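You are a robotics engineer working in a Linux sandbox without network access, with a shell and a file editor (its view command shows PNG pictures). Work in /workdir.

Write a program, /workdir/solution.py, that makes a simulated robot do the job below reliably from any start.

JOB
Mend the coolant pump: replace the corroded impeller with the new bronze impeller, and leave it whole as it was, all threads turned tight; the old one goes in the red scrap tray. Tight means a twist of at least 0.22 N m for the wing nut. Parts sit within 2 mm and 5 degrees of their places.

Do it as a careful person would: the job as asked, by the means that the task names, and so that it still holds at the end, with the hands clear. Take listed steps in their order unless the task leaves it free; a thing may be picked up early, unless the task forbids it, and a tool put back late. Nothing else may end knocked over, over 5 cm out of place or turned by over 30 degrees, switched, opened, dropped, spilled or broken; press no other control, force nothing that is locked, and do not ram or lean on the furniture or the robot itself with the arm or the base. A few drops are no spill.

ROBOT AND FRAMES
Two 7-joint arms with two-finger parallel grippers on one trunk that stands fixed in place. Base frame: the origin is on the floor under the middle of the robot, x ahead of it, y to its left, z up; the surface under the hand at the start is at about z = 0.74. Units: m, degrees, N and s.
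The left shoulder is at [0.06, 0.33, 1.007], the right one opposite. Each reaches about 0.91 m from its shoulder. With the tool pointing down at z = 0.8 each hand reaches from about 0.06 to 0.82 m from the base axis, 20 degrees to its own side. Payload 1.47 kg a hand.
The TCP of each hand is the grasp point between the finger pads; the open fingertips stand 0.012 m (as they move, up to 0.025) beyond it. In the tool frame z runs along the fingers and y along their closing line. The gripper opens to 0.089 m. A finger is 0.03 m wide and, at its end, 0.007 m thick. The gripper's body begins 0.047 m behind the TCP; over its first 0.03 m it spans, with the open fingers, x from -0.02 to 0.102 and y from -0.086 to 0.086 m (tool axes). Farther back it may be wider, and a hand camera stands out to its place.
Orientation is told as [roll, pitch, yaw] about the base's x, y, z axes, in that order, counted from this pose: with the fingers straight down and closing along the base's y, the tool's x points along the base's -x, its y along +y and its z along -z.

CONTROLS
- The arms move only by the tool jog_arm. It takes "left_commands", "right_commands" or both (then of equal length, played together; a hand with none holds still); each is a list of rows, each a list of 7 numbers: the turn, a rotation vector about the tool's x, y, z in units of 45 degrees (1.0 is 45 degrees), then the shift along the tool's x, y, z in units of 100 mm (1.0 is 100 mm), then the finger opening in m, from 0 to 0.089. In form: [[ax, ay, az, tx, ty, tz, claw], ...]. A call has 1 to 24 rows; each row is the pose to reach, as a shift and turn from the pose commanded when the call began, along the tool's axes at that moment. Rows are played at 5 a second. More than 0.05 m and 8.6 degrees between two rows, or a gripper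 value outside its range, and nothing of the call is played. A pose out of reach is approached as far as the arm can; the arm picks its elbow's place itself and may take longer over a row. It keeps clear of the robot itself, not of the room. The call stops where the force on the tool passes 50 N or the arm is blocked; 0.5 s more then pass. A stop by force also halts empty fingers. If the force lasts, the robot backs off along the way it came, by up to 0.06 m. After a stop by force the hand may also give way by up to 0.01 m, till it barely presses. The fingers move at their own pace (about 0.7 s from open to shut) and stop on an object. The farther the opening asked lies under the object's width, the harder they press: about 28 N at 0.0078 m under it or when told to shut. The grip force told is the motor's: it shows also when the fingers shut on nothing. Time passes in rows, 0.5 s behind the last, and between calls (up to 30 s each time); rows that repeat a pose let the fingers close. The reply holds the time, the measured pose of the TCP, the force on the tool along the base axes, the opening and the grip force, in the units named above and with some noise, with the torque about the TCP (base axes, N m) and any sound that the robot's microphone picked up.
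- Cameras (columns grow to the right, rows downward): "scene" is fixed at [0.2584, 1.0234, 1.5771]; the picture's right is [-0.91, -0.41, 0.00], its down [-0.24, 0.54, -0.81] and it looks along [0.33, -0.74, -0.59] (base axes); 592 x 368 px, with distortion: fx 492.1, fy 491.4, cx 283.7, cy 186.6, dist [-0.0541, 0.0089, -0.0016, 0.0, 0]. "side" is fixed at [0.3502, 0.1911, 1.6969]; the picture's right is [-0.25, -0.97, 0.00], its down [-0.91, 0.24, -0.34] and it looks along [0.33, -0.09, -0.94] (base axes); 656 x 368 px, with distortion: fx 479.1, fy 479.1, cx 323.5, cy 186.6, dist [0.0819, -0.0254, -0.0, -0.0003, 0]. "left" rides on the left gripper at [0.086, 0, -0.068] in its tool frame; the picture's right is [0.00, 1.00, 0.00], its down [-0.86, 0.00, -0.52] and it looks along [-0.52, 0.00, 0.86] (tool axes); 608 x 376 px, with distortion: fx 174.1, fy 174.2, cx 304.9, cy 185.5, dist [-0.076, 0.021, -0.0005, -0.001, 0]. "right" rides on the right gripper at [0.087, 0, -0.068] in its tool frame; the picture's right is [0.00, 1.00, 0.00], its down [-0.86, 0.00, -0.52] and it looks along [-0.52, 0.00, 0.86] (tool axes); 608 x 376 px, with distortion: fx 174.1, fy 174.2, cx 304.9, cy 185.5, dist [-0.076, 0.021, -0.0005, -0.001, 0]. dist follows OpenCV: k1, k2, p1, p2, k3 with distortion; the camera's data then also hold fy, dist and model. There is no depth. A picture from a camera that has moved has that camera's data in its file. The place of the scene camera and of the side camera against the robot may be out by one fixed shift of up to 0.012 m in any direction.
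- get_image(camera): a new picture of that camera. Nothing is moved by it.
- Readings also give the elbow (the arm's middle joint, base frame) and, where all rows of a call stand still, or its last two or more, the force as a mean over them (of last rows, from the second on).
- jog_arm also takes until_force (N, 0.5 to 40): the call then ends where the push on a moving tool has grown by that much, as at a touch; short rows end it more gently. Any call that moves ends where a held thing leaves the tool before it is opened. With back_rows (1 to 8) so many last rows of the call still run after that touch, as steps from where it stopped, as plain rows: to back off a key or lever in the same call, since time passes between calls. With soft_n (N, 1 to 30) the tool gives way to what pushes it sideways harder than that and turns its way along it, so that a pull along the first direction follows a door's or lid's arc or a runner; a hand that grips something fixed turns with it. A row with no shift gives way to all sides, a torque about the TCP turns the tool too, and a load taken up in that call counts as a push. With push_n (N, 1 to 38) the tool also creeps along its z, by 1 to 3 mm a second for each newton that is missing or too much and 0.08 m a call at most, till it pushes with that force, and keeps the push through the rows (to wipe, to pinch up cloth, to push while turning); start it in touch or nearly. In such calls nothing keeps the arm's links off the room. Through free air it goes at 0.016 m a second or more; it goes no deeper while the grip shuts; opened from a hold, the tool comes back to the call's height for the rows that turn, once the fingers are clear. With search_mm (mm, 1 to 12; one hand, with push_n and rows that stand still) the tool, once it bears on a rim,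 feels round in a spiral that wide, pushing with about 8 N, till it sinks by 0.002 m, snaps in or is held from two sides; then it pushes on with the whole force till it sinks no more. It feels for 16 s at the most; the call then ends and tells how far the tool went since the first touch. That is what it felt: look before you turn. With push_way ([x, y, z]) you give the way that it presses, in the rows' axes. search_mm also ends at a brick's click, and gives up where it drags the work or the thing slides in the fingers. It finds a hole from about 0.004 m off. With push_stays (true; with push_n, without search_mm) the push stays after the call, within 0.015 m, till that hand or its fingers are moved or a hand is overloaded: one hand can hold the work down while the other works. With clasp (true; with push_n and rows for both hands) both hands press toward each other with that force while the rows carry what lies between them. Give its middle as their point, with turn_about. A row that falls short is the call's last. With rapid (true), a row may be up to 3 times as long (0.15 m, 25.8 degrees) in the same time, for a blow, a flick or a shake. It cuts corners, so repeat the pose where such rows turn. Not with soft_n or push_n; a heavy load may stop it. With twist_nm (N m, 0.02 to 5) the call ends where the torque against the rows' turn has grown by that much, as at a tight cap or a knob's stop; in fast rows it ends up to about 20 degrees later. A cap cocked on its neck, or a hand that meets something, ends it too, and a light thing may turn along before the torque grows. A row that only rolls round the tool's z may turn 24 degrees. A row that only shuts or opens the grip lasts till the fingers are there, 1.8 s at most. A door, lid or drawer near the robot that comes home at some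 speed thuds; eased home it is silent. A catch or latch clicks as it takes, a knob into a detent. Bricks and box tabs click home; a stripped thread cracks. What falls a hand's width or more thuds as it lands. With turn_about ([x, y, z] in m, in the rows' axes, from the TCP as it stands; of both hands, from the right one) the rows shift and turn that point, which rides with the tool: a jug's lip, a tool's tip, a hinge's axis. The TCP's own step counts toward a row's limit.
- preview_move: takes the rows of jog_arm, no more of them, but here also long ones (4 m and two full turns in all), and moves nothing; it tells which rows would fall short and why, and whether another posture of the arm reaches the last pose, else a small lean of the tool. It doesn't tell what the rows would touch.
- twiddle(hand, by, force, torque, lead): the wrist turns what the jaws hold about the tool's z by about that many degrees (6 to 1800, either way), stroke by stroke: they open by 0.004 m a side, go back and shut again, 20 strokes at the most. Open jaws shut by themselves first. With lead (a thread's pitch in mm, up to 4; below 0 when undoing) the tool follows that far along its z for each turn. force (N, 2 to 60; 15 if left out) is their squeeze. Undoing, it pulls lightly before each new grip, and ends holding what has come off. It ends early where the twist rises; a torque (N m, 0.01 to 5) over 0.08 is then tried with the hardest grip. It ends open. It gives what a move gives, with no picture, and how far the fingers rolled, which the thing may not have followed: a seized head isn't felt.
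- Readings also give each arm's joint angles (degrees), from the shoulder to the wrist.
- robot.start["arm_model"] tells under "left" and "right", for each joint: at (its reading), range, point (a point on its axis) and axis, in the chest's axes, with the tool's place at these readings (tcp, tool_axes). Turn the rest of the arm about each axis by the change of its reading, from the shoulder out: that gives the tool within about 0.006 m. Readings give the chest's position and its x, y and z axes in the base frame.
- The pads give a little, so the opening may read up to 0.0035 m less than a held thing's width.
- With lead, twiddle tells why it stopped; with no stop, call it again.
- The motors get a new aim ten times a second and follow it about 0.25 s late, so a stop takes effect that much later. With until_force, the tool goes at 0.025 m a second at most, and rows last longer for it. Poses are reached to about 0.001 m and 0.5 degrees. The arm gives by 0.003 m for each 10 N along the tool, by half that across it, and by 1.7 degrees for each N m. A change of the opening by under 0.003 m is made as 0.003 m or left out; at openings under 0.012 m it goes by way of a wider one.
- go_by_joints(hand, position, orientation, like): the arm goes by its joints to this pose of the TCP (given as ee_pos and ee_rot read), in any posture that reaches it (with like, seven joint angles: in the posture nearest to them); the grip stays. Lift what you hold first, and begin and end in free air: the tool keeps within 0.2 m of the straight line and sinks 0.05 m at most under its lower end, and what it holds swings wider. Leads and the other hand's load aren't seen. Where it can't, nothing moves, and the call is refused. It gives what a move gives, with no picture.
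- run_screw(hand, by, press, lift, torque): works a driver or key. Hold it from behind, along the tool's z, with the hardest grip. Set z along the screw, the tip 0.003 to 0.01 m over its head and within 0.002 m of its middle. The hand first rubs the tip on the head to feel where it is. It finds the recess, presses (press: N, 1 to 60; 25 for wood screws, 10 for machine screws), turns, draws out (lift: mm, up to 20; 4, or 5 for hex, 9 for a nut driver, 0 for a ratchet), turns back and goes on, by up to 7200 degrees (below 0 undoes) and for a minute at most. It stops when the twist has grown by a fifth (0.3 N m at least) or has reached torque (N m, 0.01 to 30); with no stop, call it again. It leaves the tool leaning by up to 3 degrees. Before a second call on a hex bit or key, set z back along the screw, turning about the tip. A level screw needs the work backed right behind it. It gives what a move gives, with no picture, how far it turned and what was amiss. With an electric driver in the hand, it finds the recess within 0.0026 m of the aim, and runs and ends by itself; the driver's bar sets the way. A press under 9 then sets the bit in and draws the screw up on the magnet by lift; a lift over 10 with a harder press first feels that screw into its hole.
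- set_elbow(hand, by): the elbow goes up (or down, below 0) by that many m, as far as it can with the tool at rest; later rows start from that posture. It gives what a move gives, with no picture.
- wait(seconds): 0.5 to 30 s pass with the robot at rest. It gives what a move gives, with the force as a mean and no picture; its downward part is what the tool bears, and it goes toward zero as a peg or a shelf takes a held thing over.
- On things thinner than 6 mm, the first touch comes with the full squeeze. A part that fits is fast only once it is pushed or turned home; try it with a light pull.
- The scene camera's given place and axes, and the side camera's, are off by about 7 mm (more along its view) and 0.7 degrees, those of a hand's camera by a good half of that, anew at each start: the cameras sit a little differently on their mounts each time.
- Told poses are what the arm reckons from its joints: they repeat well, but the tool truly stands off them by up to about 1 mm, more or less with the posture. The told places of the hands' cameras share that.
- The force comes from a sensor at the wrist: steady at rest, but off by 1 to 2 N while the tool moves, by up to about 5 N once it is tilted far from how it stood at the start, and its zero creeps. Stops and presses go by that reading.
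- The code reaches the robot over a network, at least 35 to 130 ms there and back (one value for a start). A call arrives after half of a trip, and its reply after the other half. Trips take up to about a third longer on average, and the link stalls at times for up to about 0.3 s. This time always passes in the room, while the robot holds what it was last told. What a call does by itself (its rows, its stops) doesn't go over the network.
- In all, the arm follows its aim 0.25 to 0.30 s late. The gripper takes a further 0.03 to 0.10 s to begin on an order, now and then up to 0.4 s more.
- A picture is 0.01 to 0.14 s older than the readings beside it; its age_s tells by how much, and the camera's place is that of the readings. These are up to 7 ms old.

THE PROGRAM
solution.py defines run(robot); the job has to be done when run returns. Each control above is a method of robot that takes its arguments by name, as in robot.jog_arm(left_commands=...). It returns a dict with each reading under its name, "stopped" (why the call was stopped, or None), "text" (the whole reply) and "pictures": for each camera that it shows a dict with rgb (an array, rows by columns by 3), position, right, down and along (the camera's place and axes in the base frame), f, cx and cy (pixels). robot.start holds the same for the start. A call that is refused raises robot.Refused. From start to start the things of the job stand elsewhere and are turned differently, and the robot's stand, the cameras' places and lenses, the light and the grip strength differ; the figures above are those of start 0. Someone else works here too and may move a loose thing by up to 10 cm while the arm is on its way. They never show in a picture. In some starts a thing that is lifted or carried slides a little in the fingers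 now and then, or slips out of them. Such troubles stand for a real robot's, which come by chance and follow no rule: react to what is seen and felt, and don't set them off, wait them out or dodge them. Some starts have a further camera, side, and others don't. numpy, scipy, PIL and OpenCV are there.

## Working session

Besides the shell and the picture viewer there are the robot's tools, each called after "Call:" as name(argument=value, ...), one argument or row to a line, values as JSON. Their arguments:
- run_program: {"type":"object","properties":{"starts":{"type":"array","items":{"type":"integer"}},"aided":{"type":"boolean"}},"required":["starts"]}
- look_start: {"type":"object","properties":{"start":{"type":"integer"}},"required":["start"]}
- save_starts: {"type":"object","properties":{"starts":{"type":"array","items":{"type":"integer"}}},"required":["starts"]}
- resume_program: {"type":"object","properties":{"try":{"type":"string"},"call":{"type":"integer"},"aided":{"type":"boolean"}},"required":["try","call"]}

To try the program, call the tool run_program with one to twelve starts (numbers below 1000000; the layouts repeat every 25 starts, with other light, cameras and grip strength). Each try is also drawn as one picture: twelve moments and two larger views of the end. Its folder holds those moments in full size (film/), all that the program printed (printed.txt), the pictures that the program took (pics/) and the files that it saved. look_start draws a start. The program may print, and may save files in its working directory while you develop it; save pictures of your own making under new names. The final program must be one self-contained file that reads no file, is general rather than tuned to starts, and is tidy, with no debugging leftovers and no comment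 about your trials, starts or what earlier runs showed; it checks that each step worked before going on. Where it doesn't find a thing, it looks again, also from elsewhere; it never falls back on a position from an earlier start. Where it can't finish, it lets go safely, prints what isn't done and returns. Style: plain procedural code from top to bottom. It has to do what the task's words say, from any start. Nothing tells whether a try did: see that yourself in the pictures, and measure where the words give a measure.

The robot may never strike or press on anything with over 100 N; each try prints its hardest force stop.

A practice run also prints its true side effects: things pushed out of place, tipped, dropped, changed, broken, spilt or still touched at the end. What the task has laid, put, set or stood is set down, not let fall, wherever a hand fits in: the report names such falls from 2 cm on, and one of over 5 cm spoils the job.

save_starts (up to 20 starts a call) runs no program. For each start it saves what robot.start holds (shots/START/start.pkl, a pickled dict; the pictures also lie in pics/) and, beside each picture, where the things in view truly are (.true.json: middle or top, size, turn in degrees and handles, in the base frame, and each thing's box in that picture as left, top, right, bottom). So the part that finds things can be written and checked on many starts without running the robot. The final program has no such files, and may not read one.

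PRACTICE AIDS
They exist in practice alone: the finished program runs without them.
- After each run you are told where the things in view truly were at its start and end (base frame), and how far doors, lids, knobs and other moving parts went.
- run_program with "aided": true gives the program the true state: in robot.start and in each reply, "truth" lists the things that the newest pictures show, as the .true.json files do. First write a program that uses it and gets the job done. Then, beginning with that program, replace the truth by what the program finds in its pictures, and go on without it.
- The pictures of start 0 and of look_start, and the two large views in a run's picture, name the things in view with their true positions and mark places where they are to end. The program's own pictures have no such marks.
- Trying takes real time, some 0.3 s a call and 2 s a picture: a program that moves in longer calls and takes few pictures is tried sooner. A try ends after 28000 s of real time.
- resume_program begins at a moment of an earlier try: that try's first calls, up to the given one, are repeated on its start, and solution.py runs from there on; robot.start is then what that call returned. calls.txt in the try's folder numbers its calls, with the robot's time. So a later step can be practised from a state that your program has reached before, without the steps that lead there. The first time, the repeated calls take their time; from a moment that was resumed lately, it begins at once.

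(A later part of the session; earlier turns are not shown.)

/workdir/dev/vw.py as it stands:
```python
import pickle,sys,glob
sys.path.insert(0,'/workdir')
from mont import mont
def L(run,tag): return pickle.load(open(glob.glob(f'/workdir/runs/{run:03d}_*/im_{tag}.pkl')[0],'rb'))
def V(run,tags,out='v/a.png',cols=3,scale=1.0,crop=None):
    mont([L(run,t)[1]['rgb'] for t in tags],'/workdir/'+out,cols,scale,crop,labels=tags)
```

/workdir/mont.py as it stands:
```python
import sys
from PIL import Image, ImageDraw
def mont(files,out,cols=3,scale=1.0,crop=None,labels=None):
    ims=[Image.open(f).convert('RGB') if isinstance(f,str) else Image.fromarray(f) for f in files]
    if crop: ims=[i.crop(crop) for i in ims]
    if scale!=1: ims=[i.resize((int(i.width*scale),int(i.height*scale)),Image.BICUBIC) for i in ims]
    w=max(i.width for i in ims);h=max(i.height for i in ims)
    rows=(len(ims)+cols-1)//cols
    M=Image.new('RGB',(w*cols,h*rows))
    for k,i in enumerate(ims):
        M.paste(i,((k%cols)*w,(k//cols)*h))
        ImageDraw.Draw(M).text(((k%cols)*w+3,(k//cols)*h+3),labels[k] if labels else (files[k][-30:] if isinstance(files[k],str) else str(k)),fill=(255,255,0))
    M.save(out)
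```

Call:
run_program(
  starts=[0,3,6,10,12,17],
  aided=true,
)

```text
start 0: the program ran to its end; ended at 25 s after 19 calls; force stops 0; side effects: none; picture: runs/012_start0/film.png
truly, at the start (base frame, m): bronze impeller middle [0.712, 0.372, 0.754], turned -107.0 degrees; pump cover middle [0.671, 0.13, 0.824], turned -90.0 degrees; wing nut middle [0.726, 0.13, 0.822], turned -90.0 degrees; wing nut middle [0.627, 0.187, 0.822], turned -90.0 degrees; wing nut middle [0.627, 0.073, 0.822], turned -90.0 degrees; corroded impeller middle [0.66, 0.13, 0.797], turned -90.0 degrees; scrap top [0.677, -0.083, 0.744], turned -102.0 degrees
truly, at the end (base frame, m): bronze impeller middle [0.712, 0.372, 0.754], turned -107.0 degrees; pump cover middle [0.671, 0.13, 0.824], turned -90.0 degrees; wing nut middle [0.726, 0.13, 0.822], turned -90.0 degrees; wing nut middle [0.627, 0.187, 0.822], turned -90.0 degrees; wing nut middle [0.627, 0.073, 0.822], turned -90.0 degrees; corroded impeller middle [0.66, 0.13, 0.797], turned -90.0 degrees; scrap top [0.677, -0.083, 0.744], turned -102.0 degrees; leaflet middle [0.979, 0.236, 0.873], turned -86.0 degrees; hose clip middle [1.01, 0.55, 0.746], turned -90.0 degrees; brass coupling middle [0.97, 0.67, 0.754], turned -55.0 degrees
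tube t 20.2 [0.6597 0.13   0.843 ] [ 6.6 -0.1 -0.3] e [0. 0. 0.] F [0.2, -0.2, 0.3] T [-0.01, -0.02, 0.01] o 0.0 22.9 
      ['stopped in row 14 (left hand): the force on the tool changed by as muc']

start 3: the program ran to its end; ended at 30 s after 20 calls; force stops 0; side effects: none; picture: runs/012_start3/film.png
truly, at the start (base frame, m): bronze impeller middle [0.527, 0.133, 0.754], turned -95.0 degrees; pump cover middle [0.672, -0.07, 0.824], turned -90.0 degrees; wing nut middle [0.726, -0.07, 0.822], turned -90.0 degrees; wing nut middle [0.627, -0.013, 0.822], turned -90.0 degrees; wing nut middle [0.627, -0.127, 0.822], turned -90.0 degrees; corroded impeller middle [0.66, -0.07, 0.797], turned -90.0 degrees; scrap top [0.688, -0.251, 0.744], turned -95.0 degrees
truly, at the end (base frame, m): bronze impeller middle [0.527, 0.133, 0.754], turned -95.0 degrees; pump cover middle [0.672, -0.07, 0.824], turned -90.0 degrees; wing nut middle [0.726, -0.07, 0.822], turned -90.0 degrees; wing nut middle [0.627, -0.013, 0.822], turned -90.0 degrees; wing nut middle [0.627, -0.127, 0.822], turned -90.0 degrees; corroded impeller middle [0.66, -0.07, 0.797], turned -90.0 degrees; scrap top [0.688, -0.251, 0.744], turned -95.0 degrees; red scrap tray middle [0.688, -0.251, 0.755], turned -95.0 degrees; leaflet middle [0.923, -0.077, 0.873], turned -100.0 degrees
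tube t 20.8 [ 0.6601 -0.0703  0.8391] [-1.7 -0.1  0. ] e [-0.4 -0.3  1.1] F [-1.0, 0.0, 2.9] T [-0.03, 0.02, 0.0] o 0.0 20.9

start 6: the program ran to its end; ended at 31 s after 20 calls; force stops 0; side effects: none; picture: runs/012_start6/film.png
truly, at the start (base frame, m): bronze impeller middle [0.725, -0.04, 0.754], turned -110.0 degrees; pump cover middle [0.622, -0.02, 0.824], turned -90.0 degrees; wing nut middle [0.676, -0.02, 0.822], turned -90.0 degrees; wing nut middle [0.577, 0.037, 0.822], turned -90.0 degrees; wing nut middle [0.577, -0.077, 0.822], turned -90.0 degrees; corroded impeller middle [0.61, -0.02, 0.797], turned -90.0 degrees; scrap top [0.612, -0.251, 0.744], turned -101.0 degrees; red scrap tray middle [0.612, -0.251, 0.755], turned -101.0 degrees
truly, at the end (base frame, m): bronze impeller middle [0.725, -0.04, 0.754], turned -110.0 degrees; pump cover middle [0.622, -0.02, 0.824], turned -90.0 degrees; wing nut middle [0.676, -0.02, 0.822], turned -90.0 degrees; wing nut middle [0.577, 0.037, 0.822], turned -90.0 degrees; wing nut middle [0.577, -0.077, 0.822], turned -90.0 degrees; corroded impeller middle [0.61, -0.02, 0.797], turned -90.0 degrees; scrap top [0.612, -0.251, 0.744], turned -101.0 degrees; leaflet middle [0.917, -0.066, 0.873], turned -93.0 degrees; red scrap tray middle [0.612, -0.251, 0.755], turned -101.0 degrees
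tube t 20.7 [ 0.61   -0.0197  0.8399] [4.1 0.2 0. ] e [0. 0. 0.] F [-0.1, 0.8, 0.2] T [0.01, 0.01, 0.01] o 0.0 22.1 
      ['stopped in row 18 (right hand): the force on the tool changed by as mu']

start 10: the program ran to its end; ended at 31 s after 20 calls; force stops 0; side effects: none; picture: runs/012_start10/film.png
truly, at the start (base frame, m): bronze impeller middle [0.595, 0.103, 0.754], turned 59.0 degrees; pump cover middle [0.621, -0.07, 0.824], turned -90.0 degrees; wing nut middle [0.676, -0.07, 0.822], turned -90.0 degrees; wing nut middle [0.577, -0.013, 0.822], turned -90.0 degrees; wing nut middle [0.577, -0.127, 0.822], turned -90.0 degrees; corroded impeller middle [0.61, -0.07, 0.797], turned -90.0 degrees; scrap top [0.601, -0.283, 0.744], turned -62.0 degrees; red scrap tray middle [0.601, -0.283, 0.755], turned -62.0 degrees
truly, at the end (base frame, m): bronze impeller middle [0.595, 0.103, 0.754], turned 59.0 degrees; pump cover middle [0.621, -0.07, 0.824], turned -90.0 degrees; wing nut middle [0.676, -0.07, 0.822], turned -90.0 degrees; wing nut middle [0.577, -0.013, 0.822], turned -90.0 degrees; wing nut middle [0.577, -0.127, 0.822], turned -90.0 degrees; corroded impeller middle [0.61, -0.07, 0.797], turned -90.0 degrees; scrap top [0.601, -0.283, 0.744], turned -62.0 degrees; leaflet middle [0.862, -0.029, 0.873], turned -79.0 degrees; red scrap tray middle [0.601, -0.283, 0.755], turned -62.0 degrees
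tube t 21.8 [ 0.6099 -0.07    0.8403] [ 0.1 -0.2 -0.1] e [0. 0. 0.] F [0.1, 0.0, 0.0] T [0.0, -0.01, 0.01] o 0.0 22.0 
      ['stopped in row 18 (right hand): the force on the tool changed by as mu']

start 12: the program ran to its end; ended at 26 s after 19 calls; force stops 0; side effects: none; picture: runs/012_start12/film.png
truly, at the start (base frame, m): bronze impeller middle [0.816, 0.27, 0.754], turned -81.0 degrees; pump cover middle [0.671, 0.08, 0.824], turned -90.0 degrees; wing nut middle [0.726, 0.08, 0.822], turned -90.0 degrees; wing nut middle [0.627, 0.137, 0.822], turned -90.0 degrees; wing nut middle [0.627, 0.023, 0.822], turned -90.0 degrees; corroded impeller middle [0.66, 0.08, 0.797], turned -90.0 degrees; scrap top [0.556, -0.115, 0.744], turned -61.0 degrees; red scrap tray middle [0.556, -0.115, 0.755], turned -61.0 degrees
truly, at the end (base frame, m): bronze impeller middle [0.816, 0.27, 0.754], turned -81.0 degrees; pump cover middle [0.671, 0.08, 0.824], turned -90.0 degrees; wing nut middle [0.726, 0.08, 0.822], turned -90.0 degrees; wing nut middle [0.627, 0.137, 0.822], turned -90.0 degrees; wing nut middle [0.627, 0.023, 0.822], turned -90.0 degrees; corroded impeller middle [0.66, 0.08, 0.797], turned -90.0 degrees; scrap top [0.556, -0.115, 0.744], turned -61.0 degrees; leaflet middle [0.998, 0.123, 0.873], turned -94.0 degrees; hose clip middle [1.01, 0.5, 0.746], turned -90.0 degrees; brass coupling middle [0.97, 0.62, 0.754], turned -55.0 degrees
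tube t 21.0 [0.6601 0.0795 0.8425] [2.3 0.1 0. ] e [0. 0. 0.] F [0.2, -0.2, 0.5] T [0.03, -0.01, 0.01] o 0.0 19.0 
      ['stopped in row 16 (left hand): the force on the tool changed by as muc']

start 17: the program ran to its end; ended at 27 s after 19 calls; force stops 0; side effects: none; picture: runs/012_start17/film.png
truly, at the start (base frame, m): bronze impeller middle [0.596, 0.279, 0.754], turned -94.0 degrees; pump cover middle [0.621, 0.03, 0.824], turned -90.0 degrees; wing nut middle [0.676, 0.03, 0.822], turned -90.0 degrees; wing nut middle [0.577, 0.087, 0.822], turned -90.0 degrees; wing nut middle [0.577, -0.027, 0.822], turned -90.0 degrees; corroded impeller middle [0.61, 0.03, 0.797], turned -90.0 degrees; scrap top [0.527, -0.212, 0.744], turned -117.0 degrees; red scrap tray middle [0.527, -0.212, 0.755], turned -117.0 degrees
truly, at the end (base frame, m): bronze impeller middle [0.596, 0.279, 0.754], turned -94.0 degrees; pump cover middle [0.621, 0.03, 0.824], turned -90.0 degrees; wing nut middle [0.676, 0.03, 0.822], turned -90.0 degrees; wing nut middle [0.577, 0.087, 0.822], turned -90.0 degrees; wing nut middle [0.577, -0.027, 0.822], turned -90.0 degrees; corroded impeller middle [0.61, 0.03, 0.797], turned -90.0 degrees; scrap top [0.527, -0.212, 0.744], turned -117.0 degrees; leaflet middle [0.895, 0.119, 0.873], turned -93.0 degrees; red scrap tray middle [0.527, -0.212, 0.755], turned -117.0 degrees; hose clip middle [0.96, 0.45, 0.746], turned -90.0 degrees
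tube t 22.3 [0.6102 0.0297 0.8411] [-3.5  0.1 -0.2] e [0. 0. 0.] F [0.0, 0.2, 0.4] T [-0.08, -0.04, 0.01] o 0.0 22.3 
      ['stopped in row 17 (left hand): the force on the tool changed by as muc']
```

```bash
cd /workdir; ls runs
```

```text
003_start24
004_start24
005_start24
006_start24
007_start24
008_start5
009_start5
010_start5
011_start5
012_start0
012_start10
012_start12
012_start17
012_start3
012_start6
```

```bash
cd /workdir; cat > dev/v0.py <<'E'
import numpy as np, cv2, pickle, glob
from scipy.spatial.transform import Rotation as Rot
from scipy.optimize import least_squares
from scipy.ndimage import map_coordinates
np.set_printoptions(precision=4, suppress=True, linewidth=200)
DOWN = np.diag([-1.0, 1.0, -1.0])
def load(run, tag):
    r, pic = pickle.load(open(glob.glob(f'/workdir/runs/{run}*/im_{tag}.pkl')[0] if '_' not in run else f'/workdir/runs/{run}/im_{tag}.pkl', 'rb'))
    return r, pic
def cam(pic, mount):
    axes = Rot.from_matrix(np.array([pic['right'], pic['down'], pic['along']]).T).as_matrix()
    return pic['position'] + axes @ mount[:3], axes @ Rot.from_rotvec(mount[3:]).as_matrix()
def project(pic, mount, P):
    pos, axes = cam(pic, mount)
    X = (P - pos) @ axes
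    z = np.maximum(X[..., 2], 1e-3)
    x, y = X[..., 0] / z, X[..., 1] / z
    k1, k2, p1, p2, k3 = pic['dist']
    r2 = x * x + y * y
    s = 1 + r2 * (k1 + r2 * (k2 + r2 * k3))
    return np.stack([pic['cx'] + pic['f'] * (x * s + 2 * p1 * x * y + p2 * (r2 + 2 * x * x)),
                     pic['cy'] + pic['fy'] * (y * s + p1 * (r2 + 2 * y * y) + 2 * p2 * x * y)], -1)
def ortho(pic, mount, c, half, z, res):
    g = np.arange(-half, half + res / 2, res)
    X, Y = np.meshgrid(c[0] - g, c[1] - g, indexing='ij')
    uv = project(pic, mount, np.stack([X, Y, 0 * X + z], -1)).astype(np.float32)
    return cv2.remap(pic['rgb'], uv[..., 0], uv[..., 1], cv2.INTER_CUBIC)
def grid(im, half, res, step=0.01):
    im = im.copy(); n = int(round(half / res))
    for k in range(-int(half / step), int(half / step) + 1):
        for j in range(-int(half / step), int(half / step) + 1):
            cv2.circle(im, (n + int(round(k * step / res)), n + int(round(j * step / res))), 1 + (k % 5 == 0 and j % 5 == 0), (255, 255, 0), -1)
    return im
E
cd dev; python3 -c "
from v0 import *
from vw import mont
m=np.zeros(6)
ims=[]
for run,tag,c,z in [('011','s0',(0.66,-0.02),0.748),('011','s0',(0.66,-0.02),0.804),('011','c5',(0.47,-0.22),0.748)]:
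    ims.append(grid(ortho(load(run,tag)[1],m,c,0.09,z,0.0003),0.09,0.0003))
for run,tag,c,z in [('004','g0.0',(0.672,0.3),0.753),('004','g0.0',(0.672,0.3),0.769),('010','nuts2',(0.5,-0.05),0.749)]:
    ims.append(grid(ortho(load(run,tag)[1],m,c,0.045,z,0.00015),0.045,0.00015))
mont(ims,'../v/a.png',3)
"
```

```text
(no output)
```

View /workdir/v/a.png

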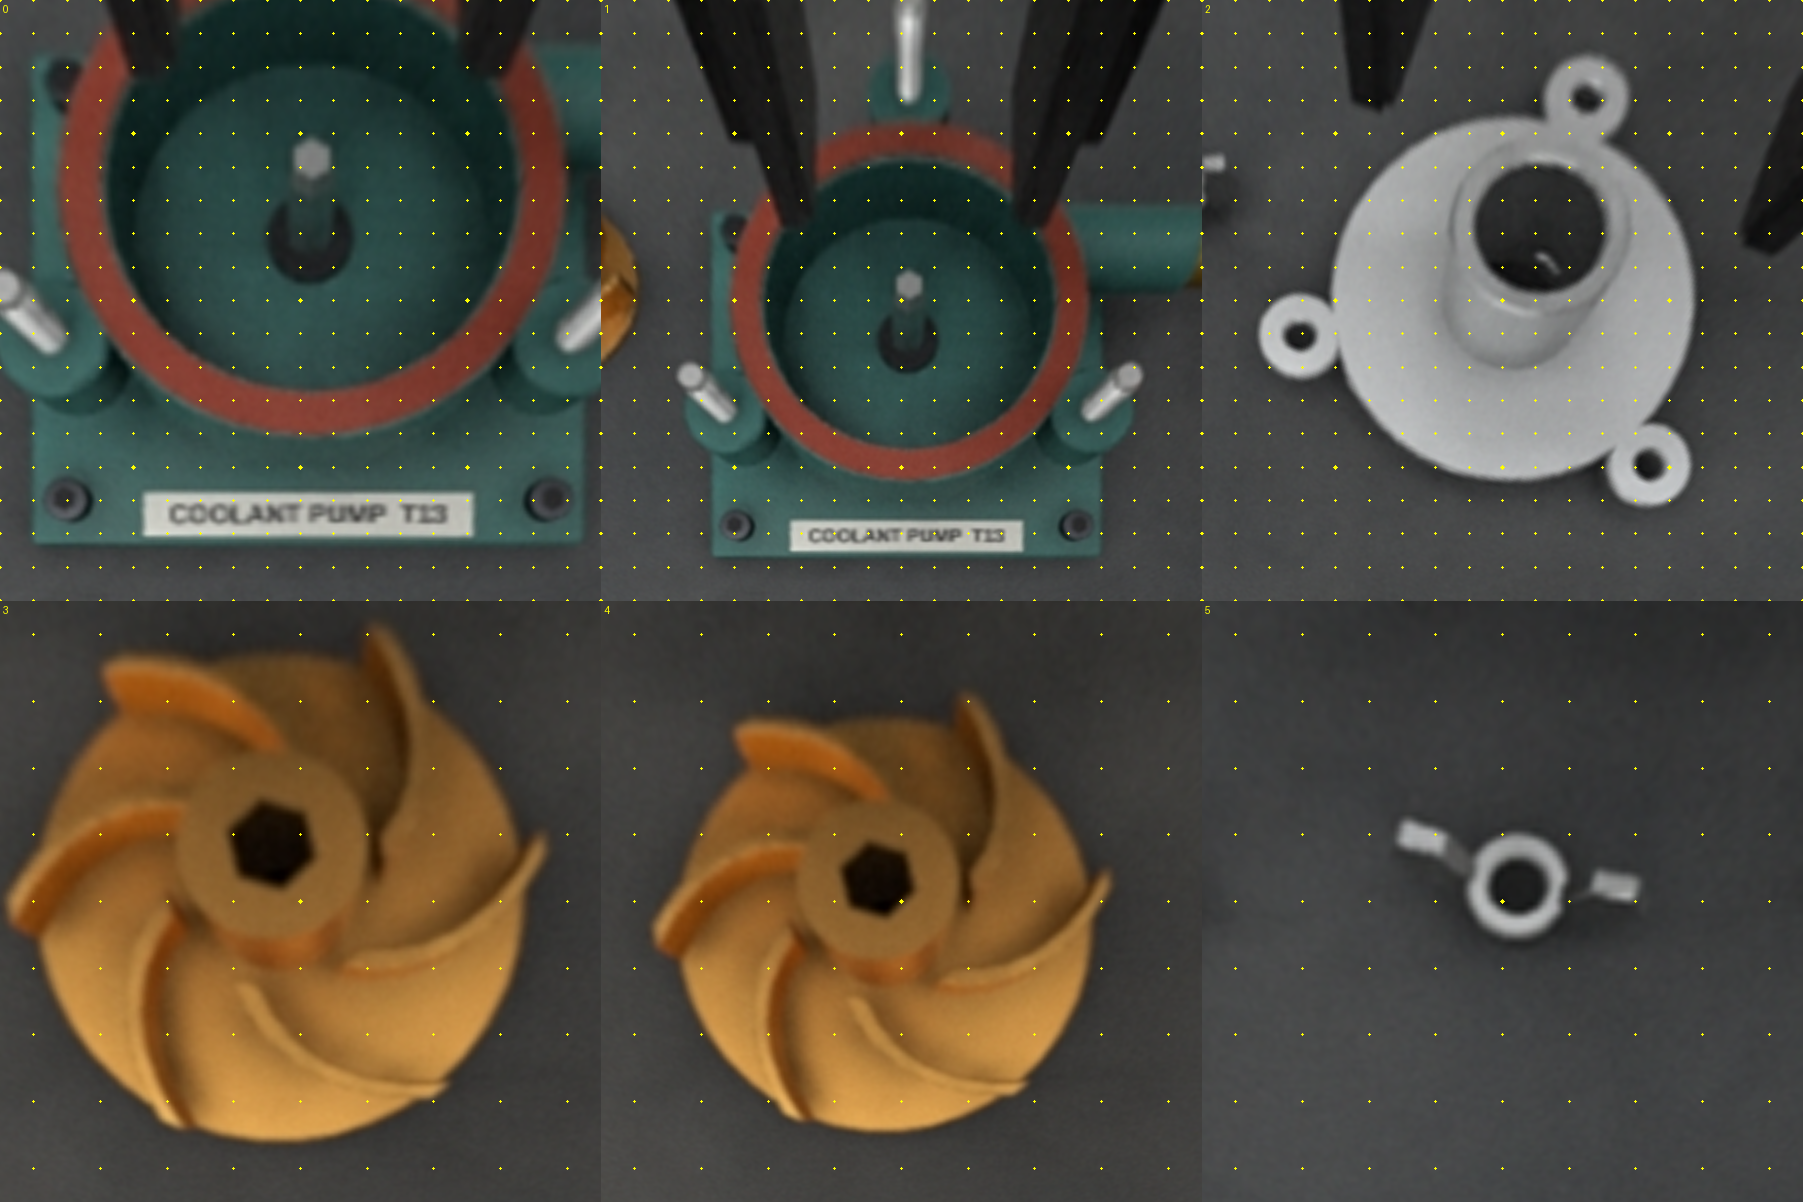

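```bash
cd /workdir; cat > dev/v1.py <<'E'
from v0 import *
LIGHT = np.array([1, 1, 1]) / 3
RED = np.array([1.0, -1.0, 0]); TEAL = -RED; WARM = np.array([1.0, 0, -1.0])
def circle(x, y, z, r, colour, hole=False):
    a = np.linspace(0, 2 * np.pi, max(16, int(2 * np.pi * r / 0.0025)), endpoint=False)
    n = np.stack([np.cos(a), np.sin(a), 0 * a], 1)
    return np.hstack([[x, y, z] + r * n, -n if hole else n, np.tile(colour, (len(a), 1))])
def circ(x, y, z, r, colour, hole=False, k=32):
    a = np.linspace(0, 2 * np.pi, k, endpoint=False)
    n = np.stack([np.cos(a), np.sin(a), 0 * a], 1)
    return np.hstack([[x, y, z] + r * n, -n if hole else n, np.tile(colour, (len(a), 1))])
def poly(C, z, colour, hole=False, k=10, m=0.15):
    out = []
    C = np.array(C, float)
    for a, b in zip(C, np.roll(C, -1, 0)):
        n = np.array([b[1] - a[1], a[0] - b[0], 0]); n /= np.linalg.norm(n)
        for t in np.linspace(m, 1 - m, k):
            out.append([*(a + (b - a) * t), z, *(-n if hole else n), *colour])
    return np.array(out)
def box(x0, x1, y0, y1): return [(x0, y0), (x1, y0), (x1, y1), (x0, y1)]
def turn(p): return Rot.from_rotvec([p[4], p[5], 0], degrees=True).as_matrix() @ Rot.from_euler('z', p[3], degrees=True).as_matrix()
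def prep(r, pic, hand):
    R = Rot.from_euler('xyz', r[hand + '_ee_rot'], degrees=True).as_matrix() @ DOWN
    img = pic['rgb'].astype(np.float32)
    return dict(pic, img=img, tcp=np.array(r[hand + '_ee_pos']), tool=R, opening=r[hand + '_opening'])
def hidden(v, mount, P, pose, solids):
    pos = cam(v, mount)[0]
    C, Q = (pos - v['tcp']) @ v['tool'], (P - v['tcp']) @ v['tool']
    out = np.zeros(len(P), bool)
    for x in (0.018, 0, -0.018):
        t = (x - C[0]) / np.minimum(Q[:, 0] - C[0], -1e-6)
        y, z = np.abs(C[1] + t * (Q[:, 1] - C[1])), C[2] + t * (Q[:, 2] - C[2])
        out |= (t < 1) & ((z < -0.04) | (z < 0.028) & (y > v['opening'] / 2 - 0.002) & (y < v['opening'] / 2 + 0.011 + 0.4 * (0.025 - z)))
    R = turn(pose)
    C, Q = (pos - pose[:3]) @ R, (P - pose[:3]) @ R
    for x, y, r, z0, z1 in solids:
        for z in np.linspace(z0, z1, 5):
            t = (z - Q[:, 2]) / (C[2] - Q[:, 2])
            out |= (z > Q[:, 2] - 0.0005) & (z1 > Q[:, 2] + 0.0005) & (np.hypot(Q[:, 0] + t * (C[0] - Q[:, 0]) - x, Q[:, 1] + t * (C[1] - Q[:, 1]) - y) < r)
    return out
def measure(v, mount, E, pose, solids, reach):
    R = turn(pose)
    P, N = E[:, :3] @ R.T + pose[:3], E[:, 3:6] @ R.T
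    uv = project(v, mount, P)
    t = project(v, mount, P + 1e-4 * np.cross(R[:, 2], N)) - uv
    n = np.stack([t[:, 1], -t[:, 0]], 1) / np.linalg.norm(t, axis=1)[:, None]
    n *= np.sign(np.sum(n * (project(v, mount, P + 1e-4 * N) - uv), 1))[:, None]
    s = np.arange(-reach - 1, reach + 1.01, 0.25)
    prof = 0
    for side in (-0.7, 0, 0.7):
        g = (uv[:, None] + s[None, :, None] * n[:, None] + side * n[:, None, ::-1] * [1, -1]).astype(np.float32)
        prof = prof + np.einsum('nsc,nc->ns', cv2.remap(v['img'], g[..., 0], g[..., 1], cv2.INTER_CUBIC), E[:, 6:9]) / 3
    grad = (prof[:, :-6] - prof[:, 6:]) / 1.5; s = s[3:-3]
    peak = (grad[:, 1:-1] >= grad[:, :-2]) & (grad[:, 1:-1] > grad[:, 2:])
    k = 1 + np.argmax(peak * grad[:, 1:-1] * np.exp(-0.5 * (s[1:-1] / reach) ** 2), 1)
    i = np.arange(len(E)); a, b, c = grad[i, k - 1], grad[i, k], grad[i, k + 1]
    d = s[k] + 0.25 * np.clip(0.5 * (a - c) / np.minimum(a - 2 * b + c, -1e-6), -1, 1)
    H, W = v['img'].shape[:2]
    seen = ~hidden(v, mount, P, pose, solids) & (uv[:, 0] > 6) & (uv[:, 0] < W - 7) & (uv[:, 1] > 6) & (uv[:, 1] < H - 7)
    ok = seen & peak[i, k - 1] & (b > 2.5)
    return uv + d[:, None] * n, n, ok * np.minimum(1, b / 12), seen
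def bundle(groups, build, x0, sig, reaches=(8, 5, 3, 2, 2, 2), verbose=False):
    """build(x, gi) -> (E, solids, pose, mount, bias)"""
    x = np.array(x0, float); x0 = x.copy(); sig = np.array(sig, float); free = np.nonzero(sig)[0]
    for reach in reaches:
        M = []
        for gi, G in enumerate(groups):
            E, so, pose, mount, bias = build(x, gi)
            M.append([measure(v, mount, E, pose, so, reach) for v in G])
        def res(x, only=None):
            out = []
            for gi, G in enumerate(groups):
                E, so, pose, mount, bias = build(x, gi)
                P = E[:, :3] @ turn(pose).T + pose[:3]
                for v, (t, n, w, s) in zip(G, M[gi]): out.append(np.sum((project(v, mount, P) - t) * n, 1) + bias)
            return np.concatenate(out)
        w0 = np.concatenate([m[2] for G in M for m in G])
        r = res(x)
        J = np.stack([(res(x + np.eye(len(x))[j] * sig[j] * 1e-3) - r) * 1e3 for j in free], 1)
        u0 = ((x - x0)[free] / sig[free]); du = np.zeros(len(free))
        for it in range(8):
            w = w0 / (1 + ((r + J @ du) / (0.2 * reach)) ** 2) / 0.5 ** 2
            A = J.T @ (J * w[:, None]) + np.eye(len(free))
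            du = np.linalg.solve(A, -J.T @ (w * r) - u0)
        x[free] += du * sig[free]
        r = r + J @ du
        seen = np.concatenate([m[3] for G in M for m in G])
        if verbose: print(reach, 'inl', round(np.sum((w0 > 0) & (abs(r) < 0.7)) / seen.sum(), 3), 'med', np.round(np.median(abs(r[w0 > 0])), 3))
    sd = np.zeros(len(x)); sd[free] = np.sqrt(np.diag(np.linalg.inv(A))) * sig[free]
    return x, sd, np.sum((w0 > 0) & (abs(r) < 0.7)) / seen.sum(), np.median(abs(r[w0 > 0]))
def draw(v, mount, E, pose, solids, scale=4, pad=12):
    P = E[:, :3] @ turn(pose).T + pose[:3]
    uv = project(v, mount, P); hid = hidden(v, mount, P, pose, solids)
    x0, y0 = np.maximum(uv.min(0).astype(int) - pad, 0); x1, y1 = uv.max(0).astype(int) + pad
    im = cv2.resize(v['rgb'][y0:y1, x0:x1], None, fx=scale, fy=scale, interpolation=cv2.INTER_CUBIC)
    for p, h in zip(uv, hid):
        cv2.circle(im, (int(round((p[0] - x0 + 0.5) * scale - 0.5)), int(round((p[1] - y0 + 0.5) * scale - 0.5))), 1, (0, 0, 255) if h else (255, 0, 255), -1)
    return im
STUD = [(0.066 * np.cos(a), 0.066 * np.sin(a)) for a in np.radians([0, 120, 240])]
E
cat > dev/m1.py <<'E'
from v1 import *
from vw import mont
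starts = {0:('left',(0.66,0.13)),3:('right',(0.66,-0.07)),6:('right',(0.61,-0.02)),10:('right',(0.61,-0.07)),12:('left',(0.66,0.08)),17:('left',(0.61,0.03))}
names = 'px0 px1 py pz lx0 lx1 ly lz disc lug bore tz'.split()
d0 = np.array([-0.0725,0.0725,0.0825,0.008,-0.0695,-0.0565,0.05,0.0085,0.054,0.012,0.016,0.104])
def shape(d):
    px0,px1,py,pz,lx0,lx1,ly,lz,disc,lug,bore,tz = d
    E = [poly(box(px0,px1,-py,py),pz,TEAL,k=14,m=0.05), poly(box(lx0,lx1,-ly,ly),lz,LIGHT,k=12,m=0.2), circ(0,0,0.072,disc,LIGHT,k=90), circ(0,0,tz,bore,LIGHT,True,k=36)]
    E += [circ(x,y,0.072,lug,LIGHT,k=24) for x,y in STUD]
    so = [(0,0,0.023,0.072,0.103),(0,0,0.056,0.03,0.071)] + [(x,y,0.014,0.04,0.071) for x,y in STUD] + [(x,y,0.009,0.072,0.082) for x,y in STUD]
    return np.vstack(E), so
groups=[];x0=list(d0);sig=[0.003]*len(d0)
for s,(h,c) in starts.items():
    groups.append([prep(*load(f'012_start{s}',f'p{k}'),h) for k in range(4)])
    x0+= [*c,0.74,0,0,0]+[0]*6+[0]; sig+=[0.002,0.002,0.0007,1,0.2,0.2]+[0.004]*3+[0.008]*3+[0.2]
def build(x,gi):
    y=x[len(d0)+13*gi:][:13]
    return (*shape(x[:len(d0)]), y[:6], y[6:12], y[12])
x,sd,inl,med=bundle(groups,build,x0,sig,verbose=True)
for n,a,b in zip(names,x,sd): print(n,round(a,5),round(b,5),end='; ')
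print()
for gi in range(len(groups)): print(x[len(d0)+13*gi:][:13]*[1,1,1,1,1,1,1e3,1e3,1e3,57.3,57.3,57.3,1])
print(sd[len(d0):][:13]*[1e3,1e3,1e3,1,1,1,1e3,1e3,1e3,57.3,57.3,57.3,1])
ims=[]
for gi,k in [(0,0),(1,1),(2,2),(3,3),(4,0),(5,1)]:
    E,so,p,m,b=build(x,gi); ims.append(draw(groups[gi][k],m,E,p,so,3))
mont(ims,'../v/a.png',3)
E
cd dev; time python3 m1.py
```

```text
8 inl 0.758 med 0.277
5 inl 0.81 med 0.226
3 inl 0.815 med 0.214
2 inl 0.812 med 0.205
2 inl 0.812 med 0.202
2 inl 0.813 med 0.203
px0 -0.07546 0.00012; px1 0.07491 0.00012; py 0.08499 0.00011; pz 0.00675 0.00017; lx0 -0.07262 0.00011; lx1 -0.06018 9e-05; ly 0.04997 0.0001; lz 0.00898 0.00018; disc 0.05528 6e-05; lug 0.01238 6e-05; bore 0.01627 5e-05; tz 0.10474 7e-05; 
[ 0.6613  0.1309  0.7399  0.1225  0.0446 -0.186   1.7208  4.0117 -0.0718  0.4251  0.3191  0.0971  0.3765]
[ 0.6605 -0.0697  0.7399 -0.231  -0.0036 -0.0599 -1.9978  4.5802  0.1222  0.4283  0.1811  0.0876  0.3626]
[ 0.6096 -0.0193  0.74    0.1475 -0.0308 -0.0949  2.1083 -1.8323 -1.2505  0.5758  0.2425  0.2087  0.4301]
[ 0.6105 -0.0702  0.7398 -0.0896 -0.0926 -0.091  -1.7114 -0.5687 -6.968   0.5927  0.2758  0.137   0.4312]
[ 0.6605  0.0797  0.7401  0.0702 -0.1488 -0.1362 -0.6096  0.7528  3.4628  0.6224  0.3307  0.1585  0.4083]
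[ 0.6103  0.0297  0.7399 -0.0243 -0.047   0.0122  3.3454  2.7853 -3.2796  0.3736  0.3231  0.1669  0.447 ]
[0.0623 0.0555 0.6895 0.4119 0.0437 0.0477 0.6098 0.4055 0.6008 0.0631 0.2146 0.3528 0.0609]
real	0m4.583s
user	0m5.334s
sys	0m0.112s
```

View /workdir/v/a.png

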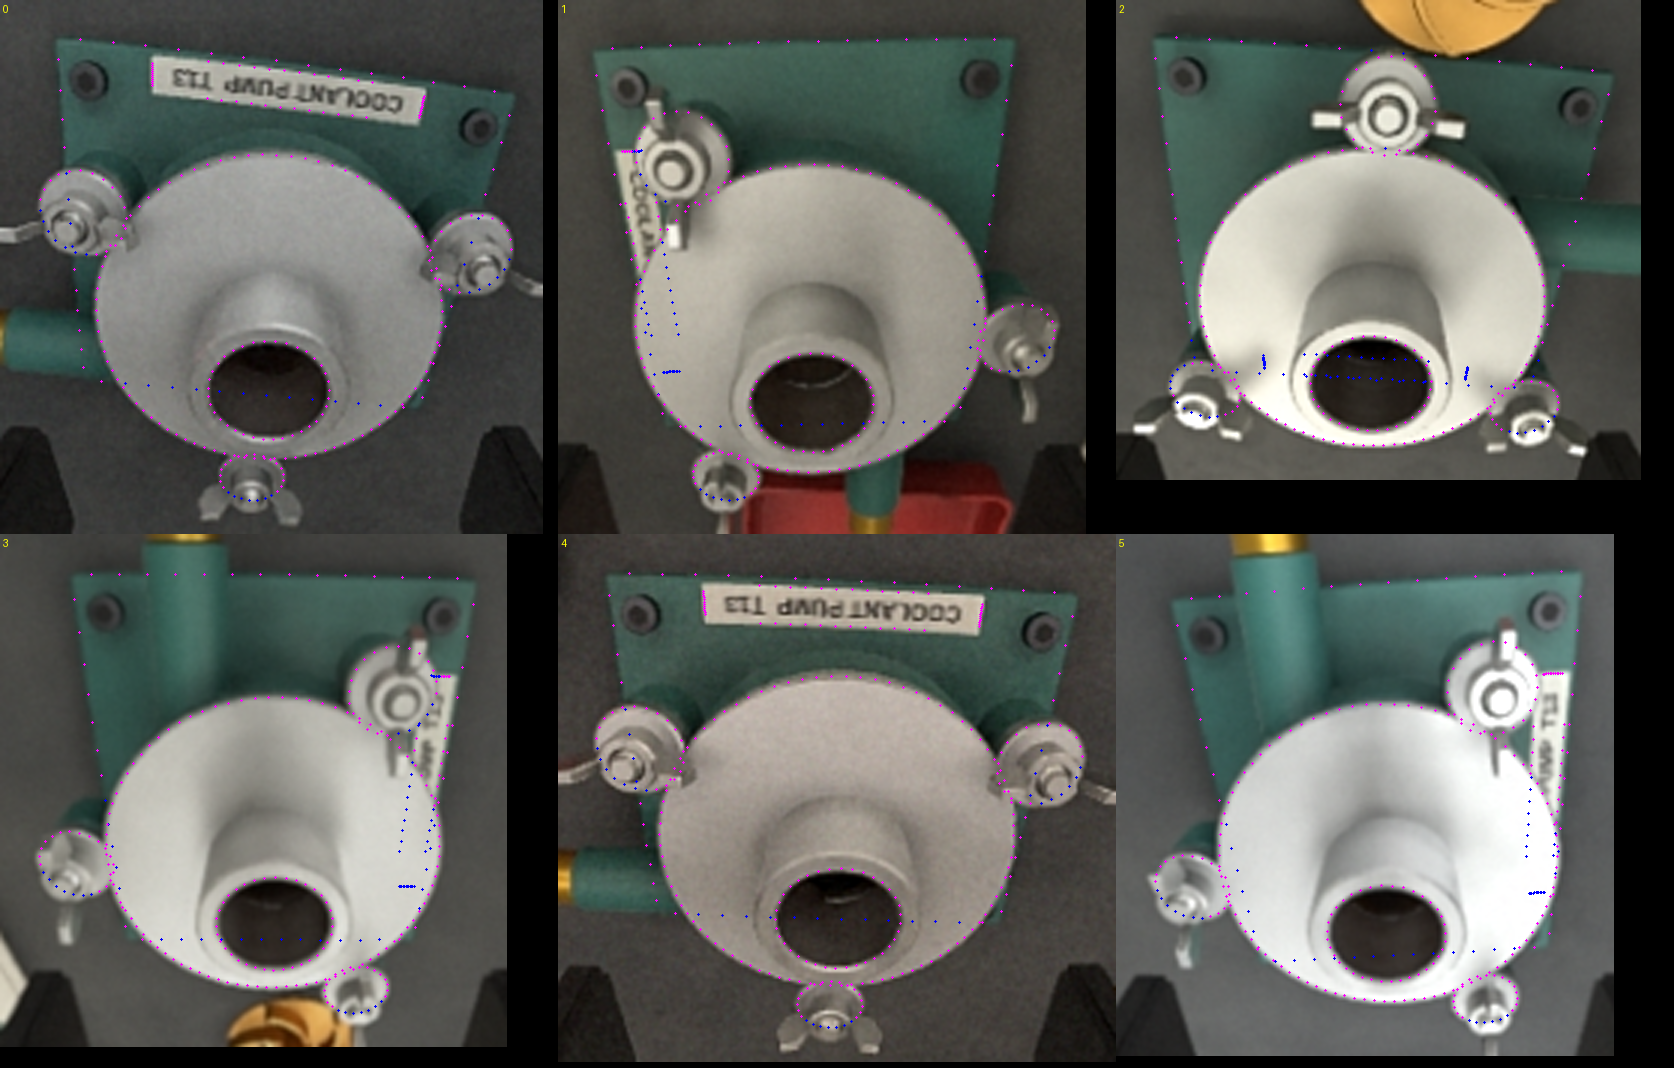

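```bash
cd /workdir/dev; python3 - <<'E'
s=open('v1.py').read()
s=s.replace("img = pic['rgb'].astype(np.float32)\n    return dict(pic, img=img,","img = (255 * (pic['rgb'] / 255.0) ** OPT['gamma']).astype(np.float32)\n    return dict(pic, cx=pic['cx'] + OPT['half'], cy=pic['cy'] + OPT['half'], img=img,")
s=s.replace("LIGHT =","OPT = dict(gamma=1.0, half=0.0)\nLIGHT =",1)
s=s.replace("def circ(x, y, z, r, colour, hole=False, k=32):","def circ(x, y, z, r, colour, hole=False, k=32, wall=0):")
s=s.replace("np.tile(colour, (len(a), 1))])\ndef poly","np.tile([*colour, wall], (len(a), 1))])\ndef poly")
s=s.replace("k=10, m=0.15):","k=10, m=0.15, wall=0):").replace("*(-n if hole else n), *colour])","*(-n if hole else n), *colour, wall])")
s=s.replace("    ok = seen &","    ray = cam(v, mount)[0] - P\n    seen &= E[:, 9] * np.sum(N * ray, 1) / ray[:, 2] < 0.0003\n    ok = seen &")
open('v1.py','w').write(s)
s=open('m1.py').read()
s=s.replace("k=14,m=0.05)","k=14,m=0.05,wall=0.008)").replace("k=90)","k=90,wall=0.008)").replace("k=24)","k=24,wall=0.008)")
s=s.replace("groups=[];","import sys\nOPT['gamma']=float(sys.argv[1]);OPT['half']=float(sys.argv[2])\ngroups=[];")
s=s.replace("verbose=True)","verbose=False); print('inl',inl,med)")
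s=s.replace("[0.002,0.002,0.0007,1,0.2,0.2]","[0.002,0.002,0.0007,0.05,0.15,0.15]")
s=s.replace("for gi in range(len(groups)): print(x[len(d0)+13*gi:][:13]*[1,1,1,1,1,1,1e3,1e3,1e3,57.3,57.3,57.3,1])","A=x[len(d0):].reshape(-1,13)*[1,1,1,1,1,1,1e3,1e3,1e3,57.3,57.3,57.3,1]; print(A[:,3:].mean(0)); print(A[:,3:].std(0))")
s=s[:s.index("print(sd[len")]
open('m1b.py','w').write(s)
E
for a in "1 0" "1 -0.5" "2.2 0" "2.2 -0.5"; do echo == $a; python3 m1b.py $a; done
```

```text
== 1 0
inl 0.8520009471939379 0.16488587259675683
px0 -0.07521 0.00016; px1 0.07456 0.00016; py 0.0847 0.00014; pz 0.00719 0.0002; lx0 -0.0725 0.00013; lx1 -0.0596 0.00011; ly 0.0499 0.00011; lz 0.00901 0.00018; disc 0.05517 8e-05; lug 0.01225 7e-05; bore 0.0161 7e-05; tz 0.10363 0.00013; 
[ 0.0001 -0.0507 -0.0807  0.5783  0.174  -0.4541  0.1368  0.2483  0.1513  0.1712]
[0.0017 0.0524 0.0539 2.1175 2.4161 3.1914 0.0868 0.0473 0.132  0.029 ]
== 1 -0.5
inl 0.8535944590398854 0.16394076758957205
px0 -0.07506 0.00018; px1 0.07448 0.00017; py 0.08468 0.00014; pz 0.00734 0.00021; lx0 -0.07249 0.00013; lx1 -0.05958 0.00011; ly 0.04989 0.00011; lz 0.00907 0.00018; disc 0.05515 8e-05; lug 0.01224 7e-05; bore 0.01611 7e-05; tz 0.10352 0.00013; 
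[ 0.0006 -0.051  -0.0812  0.4533 -0.0829 -0.3639  0.218   0.1346  0.1321  0.1674]
[0.0018 0.0502 0.0508 2.1234 2.4252 3.188  0.0822 0.0478 0.1367 0.0301]
== 2.2 0
inl 0.843123036016437 0.15899243619813225
px0 -0.07428 0.00019; px1 0.07371 0.00019; py 0.08393 0.00014; pz 0.0078 0.00025; lx0 -0.07234 0.00013; lx1 -0.05965 0.00011; ly 0.04977 0.00012; lz 0.00887 0.00018; disc 0.05495 7e-05; lug 0.01203 7e-05; bore 0.01666 7e-05; tz 0.10397 0.00013; 
[-0.0001 -0.0529 -0.1053  0.5216 -0.1888 -0.3802  0.0392  0.2653  0.1518  0.0895]
[0.0018 0.0534 0.0546 2.1395 2.4345 3.2686 0.071  0.0657 0.1379 0.0623]
== 2.2 -0.5
inl 0.8437348814707305 0.15495809690325213
px0 -0.07429 0.00018; px1 0.07371 0.00019; py 0.08393 0.00014; pz 0.00781 0.00025; lx0 -0.07233 0.00013; lx1 -0.05965 0.00011; ly 0.04976 0.00012; lz 0.00892 0.00018; disc 0.05494 7e-05; lug 0.01203 7e-05; bore 0.01666 7e-05; tz 0.10389 0.00013; 
[ 0.0005 -0.0497 -0.1048  0.4273 -0.3834 -0.3001  0.1369  0.1421  0.1374  0.0923]
[0.0018 0.0549 0.0549 2.1381 2.4372 3.2707 0.0699 0.068  0.1375 0.0617]
```

```bash
cd /workdir/dev; cat > cal.py <<'E'
from v1 import *
def base_edges():
    return [poly(box(-0.075,0.0747,-0.0848,0.0848),0.0075,TEAL,k=14,m=0.05,wall=0.008), poly(box(-0.0725,-0.0596,-0.05,0.05),0.009,LIGHT,k=12,m=0.2)]
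def closed():
    E = base_edges() + [circ(0,0,0.072,0.0551,LIGHT,k=90,wall=0.008), circ(0,0,0.104,0.0161,LIGHT,True,k=36)] + [circ(x,y,0.072,0.0122,LIGHT,k=24,wall=0.008) for x,y in STUD]
    so = [(0,0,0.023,0.072,0.103),(0,0,0.056,0.03,0.071)] + [(x,y,0.014,0.04,0.071) for x,y in STUD] + [(x,y,0.009,0.072,0.082) for x,y in STUD]
    return np.vstack(E), so
def calib(views, c):
    E, so = closed()
    x,sd,inl,med = bundle([views], lambda x,gi:(E,so,x[:6],x[6:12],0.17), [*c,0.74,0,0,0]+[0]*6, [0.002,0.002,0.0004,0.05,0.15,0.15]+[0.004]*3+[0.008]*3)
    return x[6:12], x[:6]
if __name__ == '__main__':
    M = {}
    for s,(h,c) in {0:('left',(0.66,0.13)),3:('right',(0.66,-0.07)),6:('right',(0.61,-0.02)),10:('right',(0.61,-0.07)),12:('left',(0.66,0.08)),17:('left',(0.61,0.03))}.items():
        M[s] = calib([prep(*load(f'012_start{s}',f'p{k}'),h) for k in range(4)], c)
    M[24] = calib([prep(*load('004',t),'left') for t in 'a1 y60 y120 y180 y240 n0 n1'.split()], (0.61,0.08))
    pickle.dump(M, open('mounts.pkl','wb'))
    print(M[24])
    from vw import mont
    ims = []
    for s,c,yaw in [(0,(0.712,0.372),-107),(12,(0.816,0.27),-81),(17,(0.596,0.279),-94),(3,(0.527,0.133),-95),(6,(0.725,-0.04),-110),(10,(0.595,0.103),59)]:
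        ims.append(ortho(load(f'012_start{s}','b1')[1], M[s][0] if s in (0,12,17) else np.zeros(6), c, 0.05, 0.754, 0.00025))
    for t in ('i0','i1'): ims.append(grid(ortho(load('004',t)[1], M[24][0], (0.672,0.3), 0.05, 0.754, 0.00025),0.05,0.00025))
    mont(ims,'../v/a.png',4)
E
python3 cal.py
```

```text
(array([-0.0025, -0.0015, -0.0004,  0.0032, -0.0015,  0.0075]), array([ 0.6116,  0.0814,  0.74  ,  0.0662, -0.0042, -0.0379]))
```

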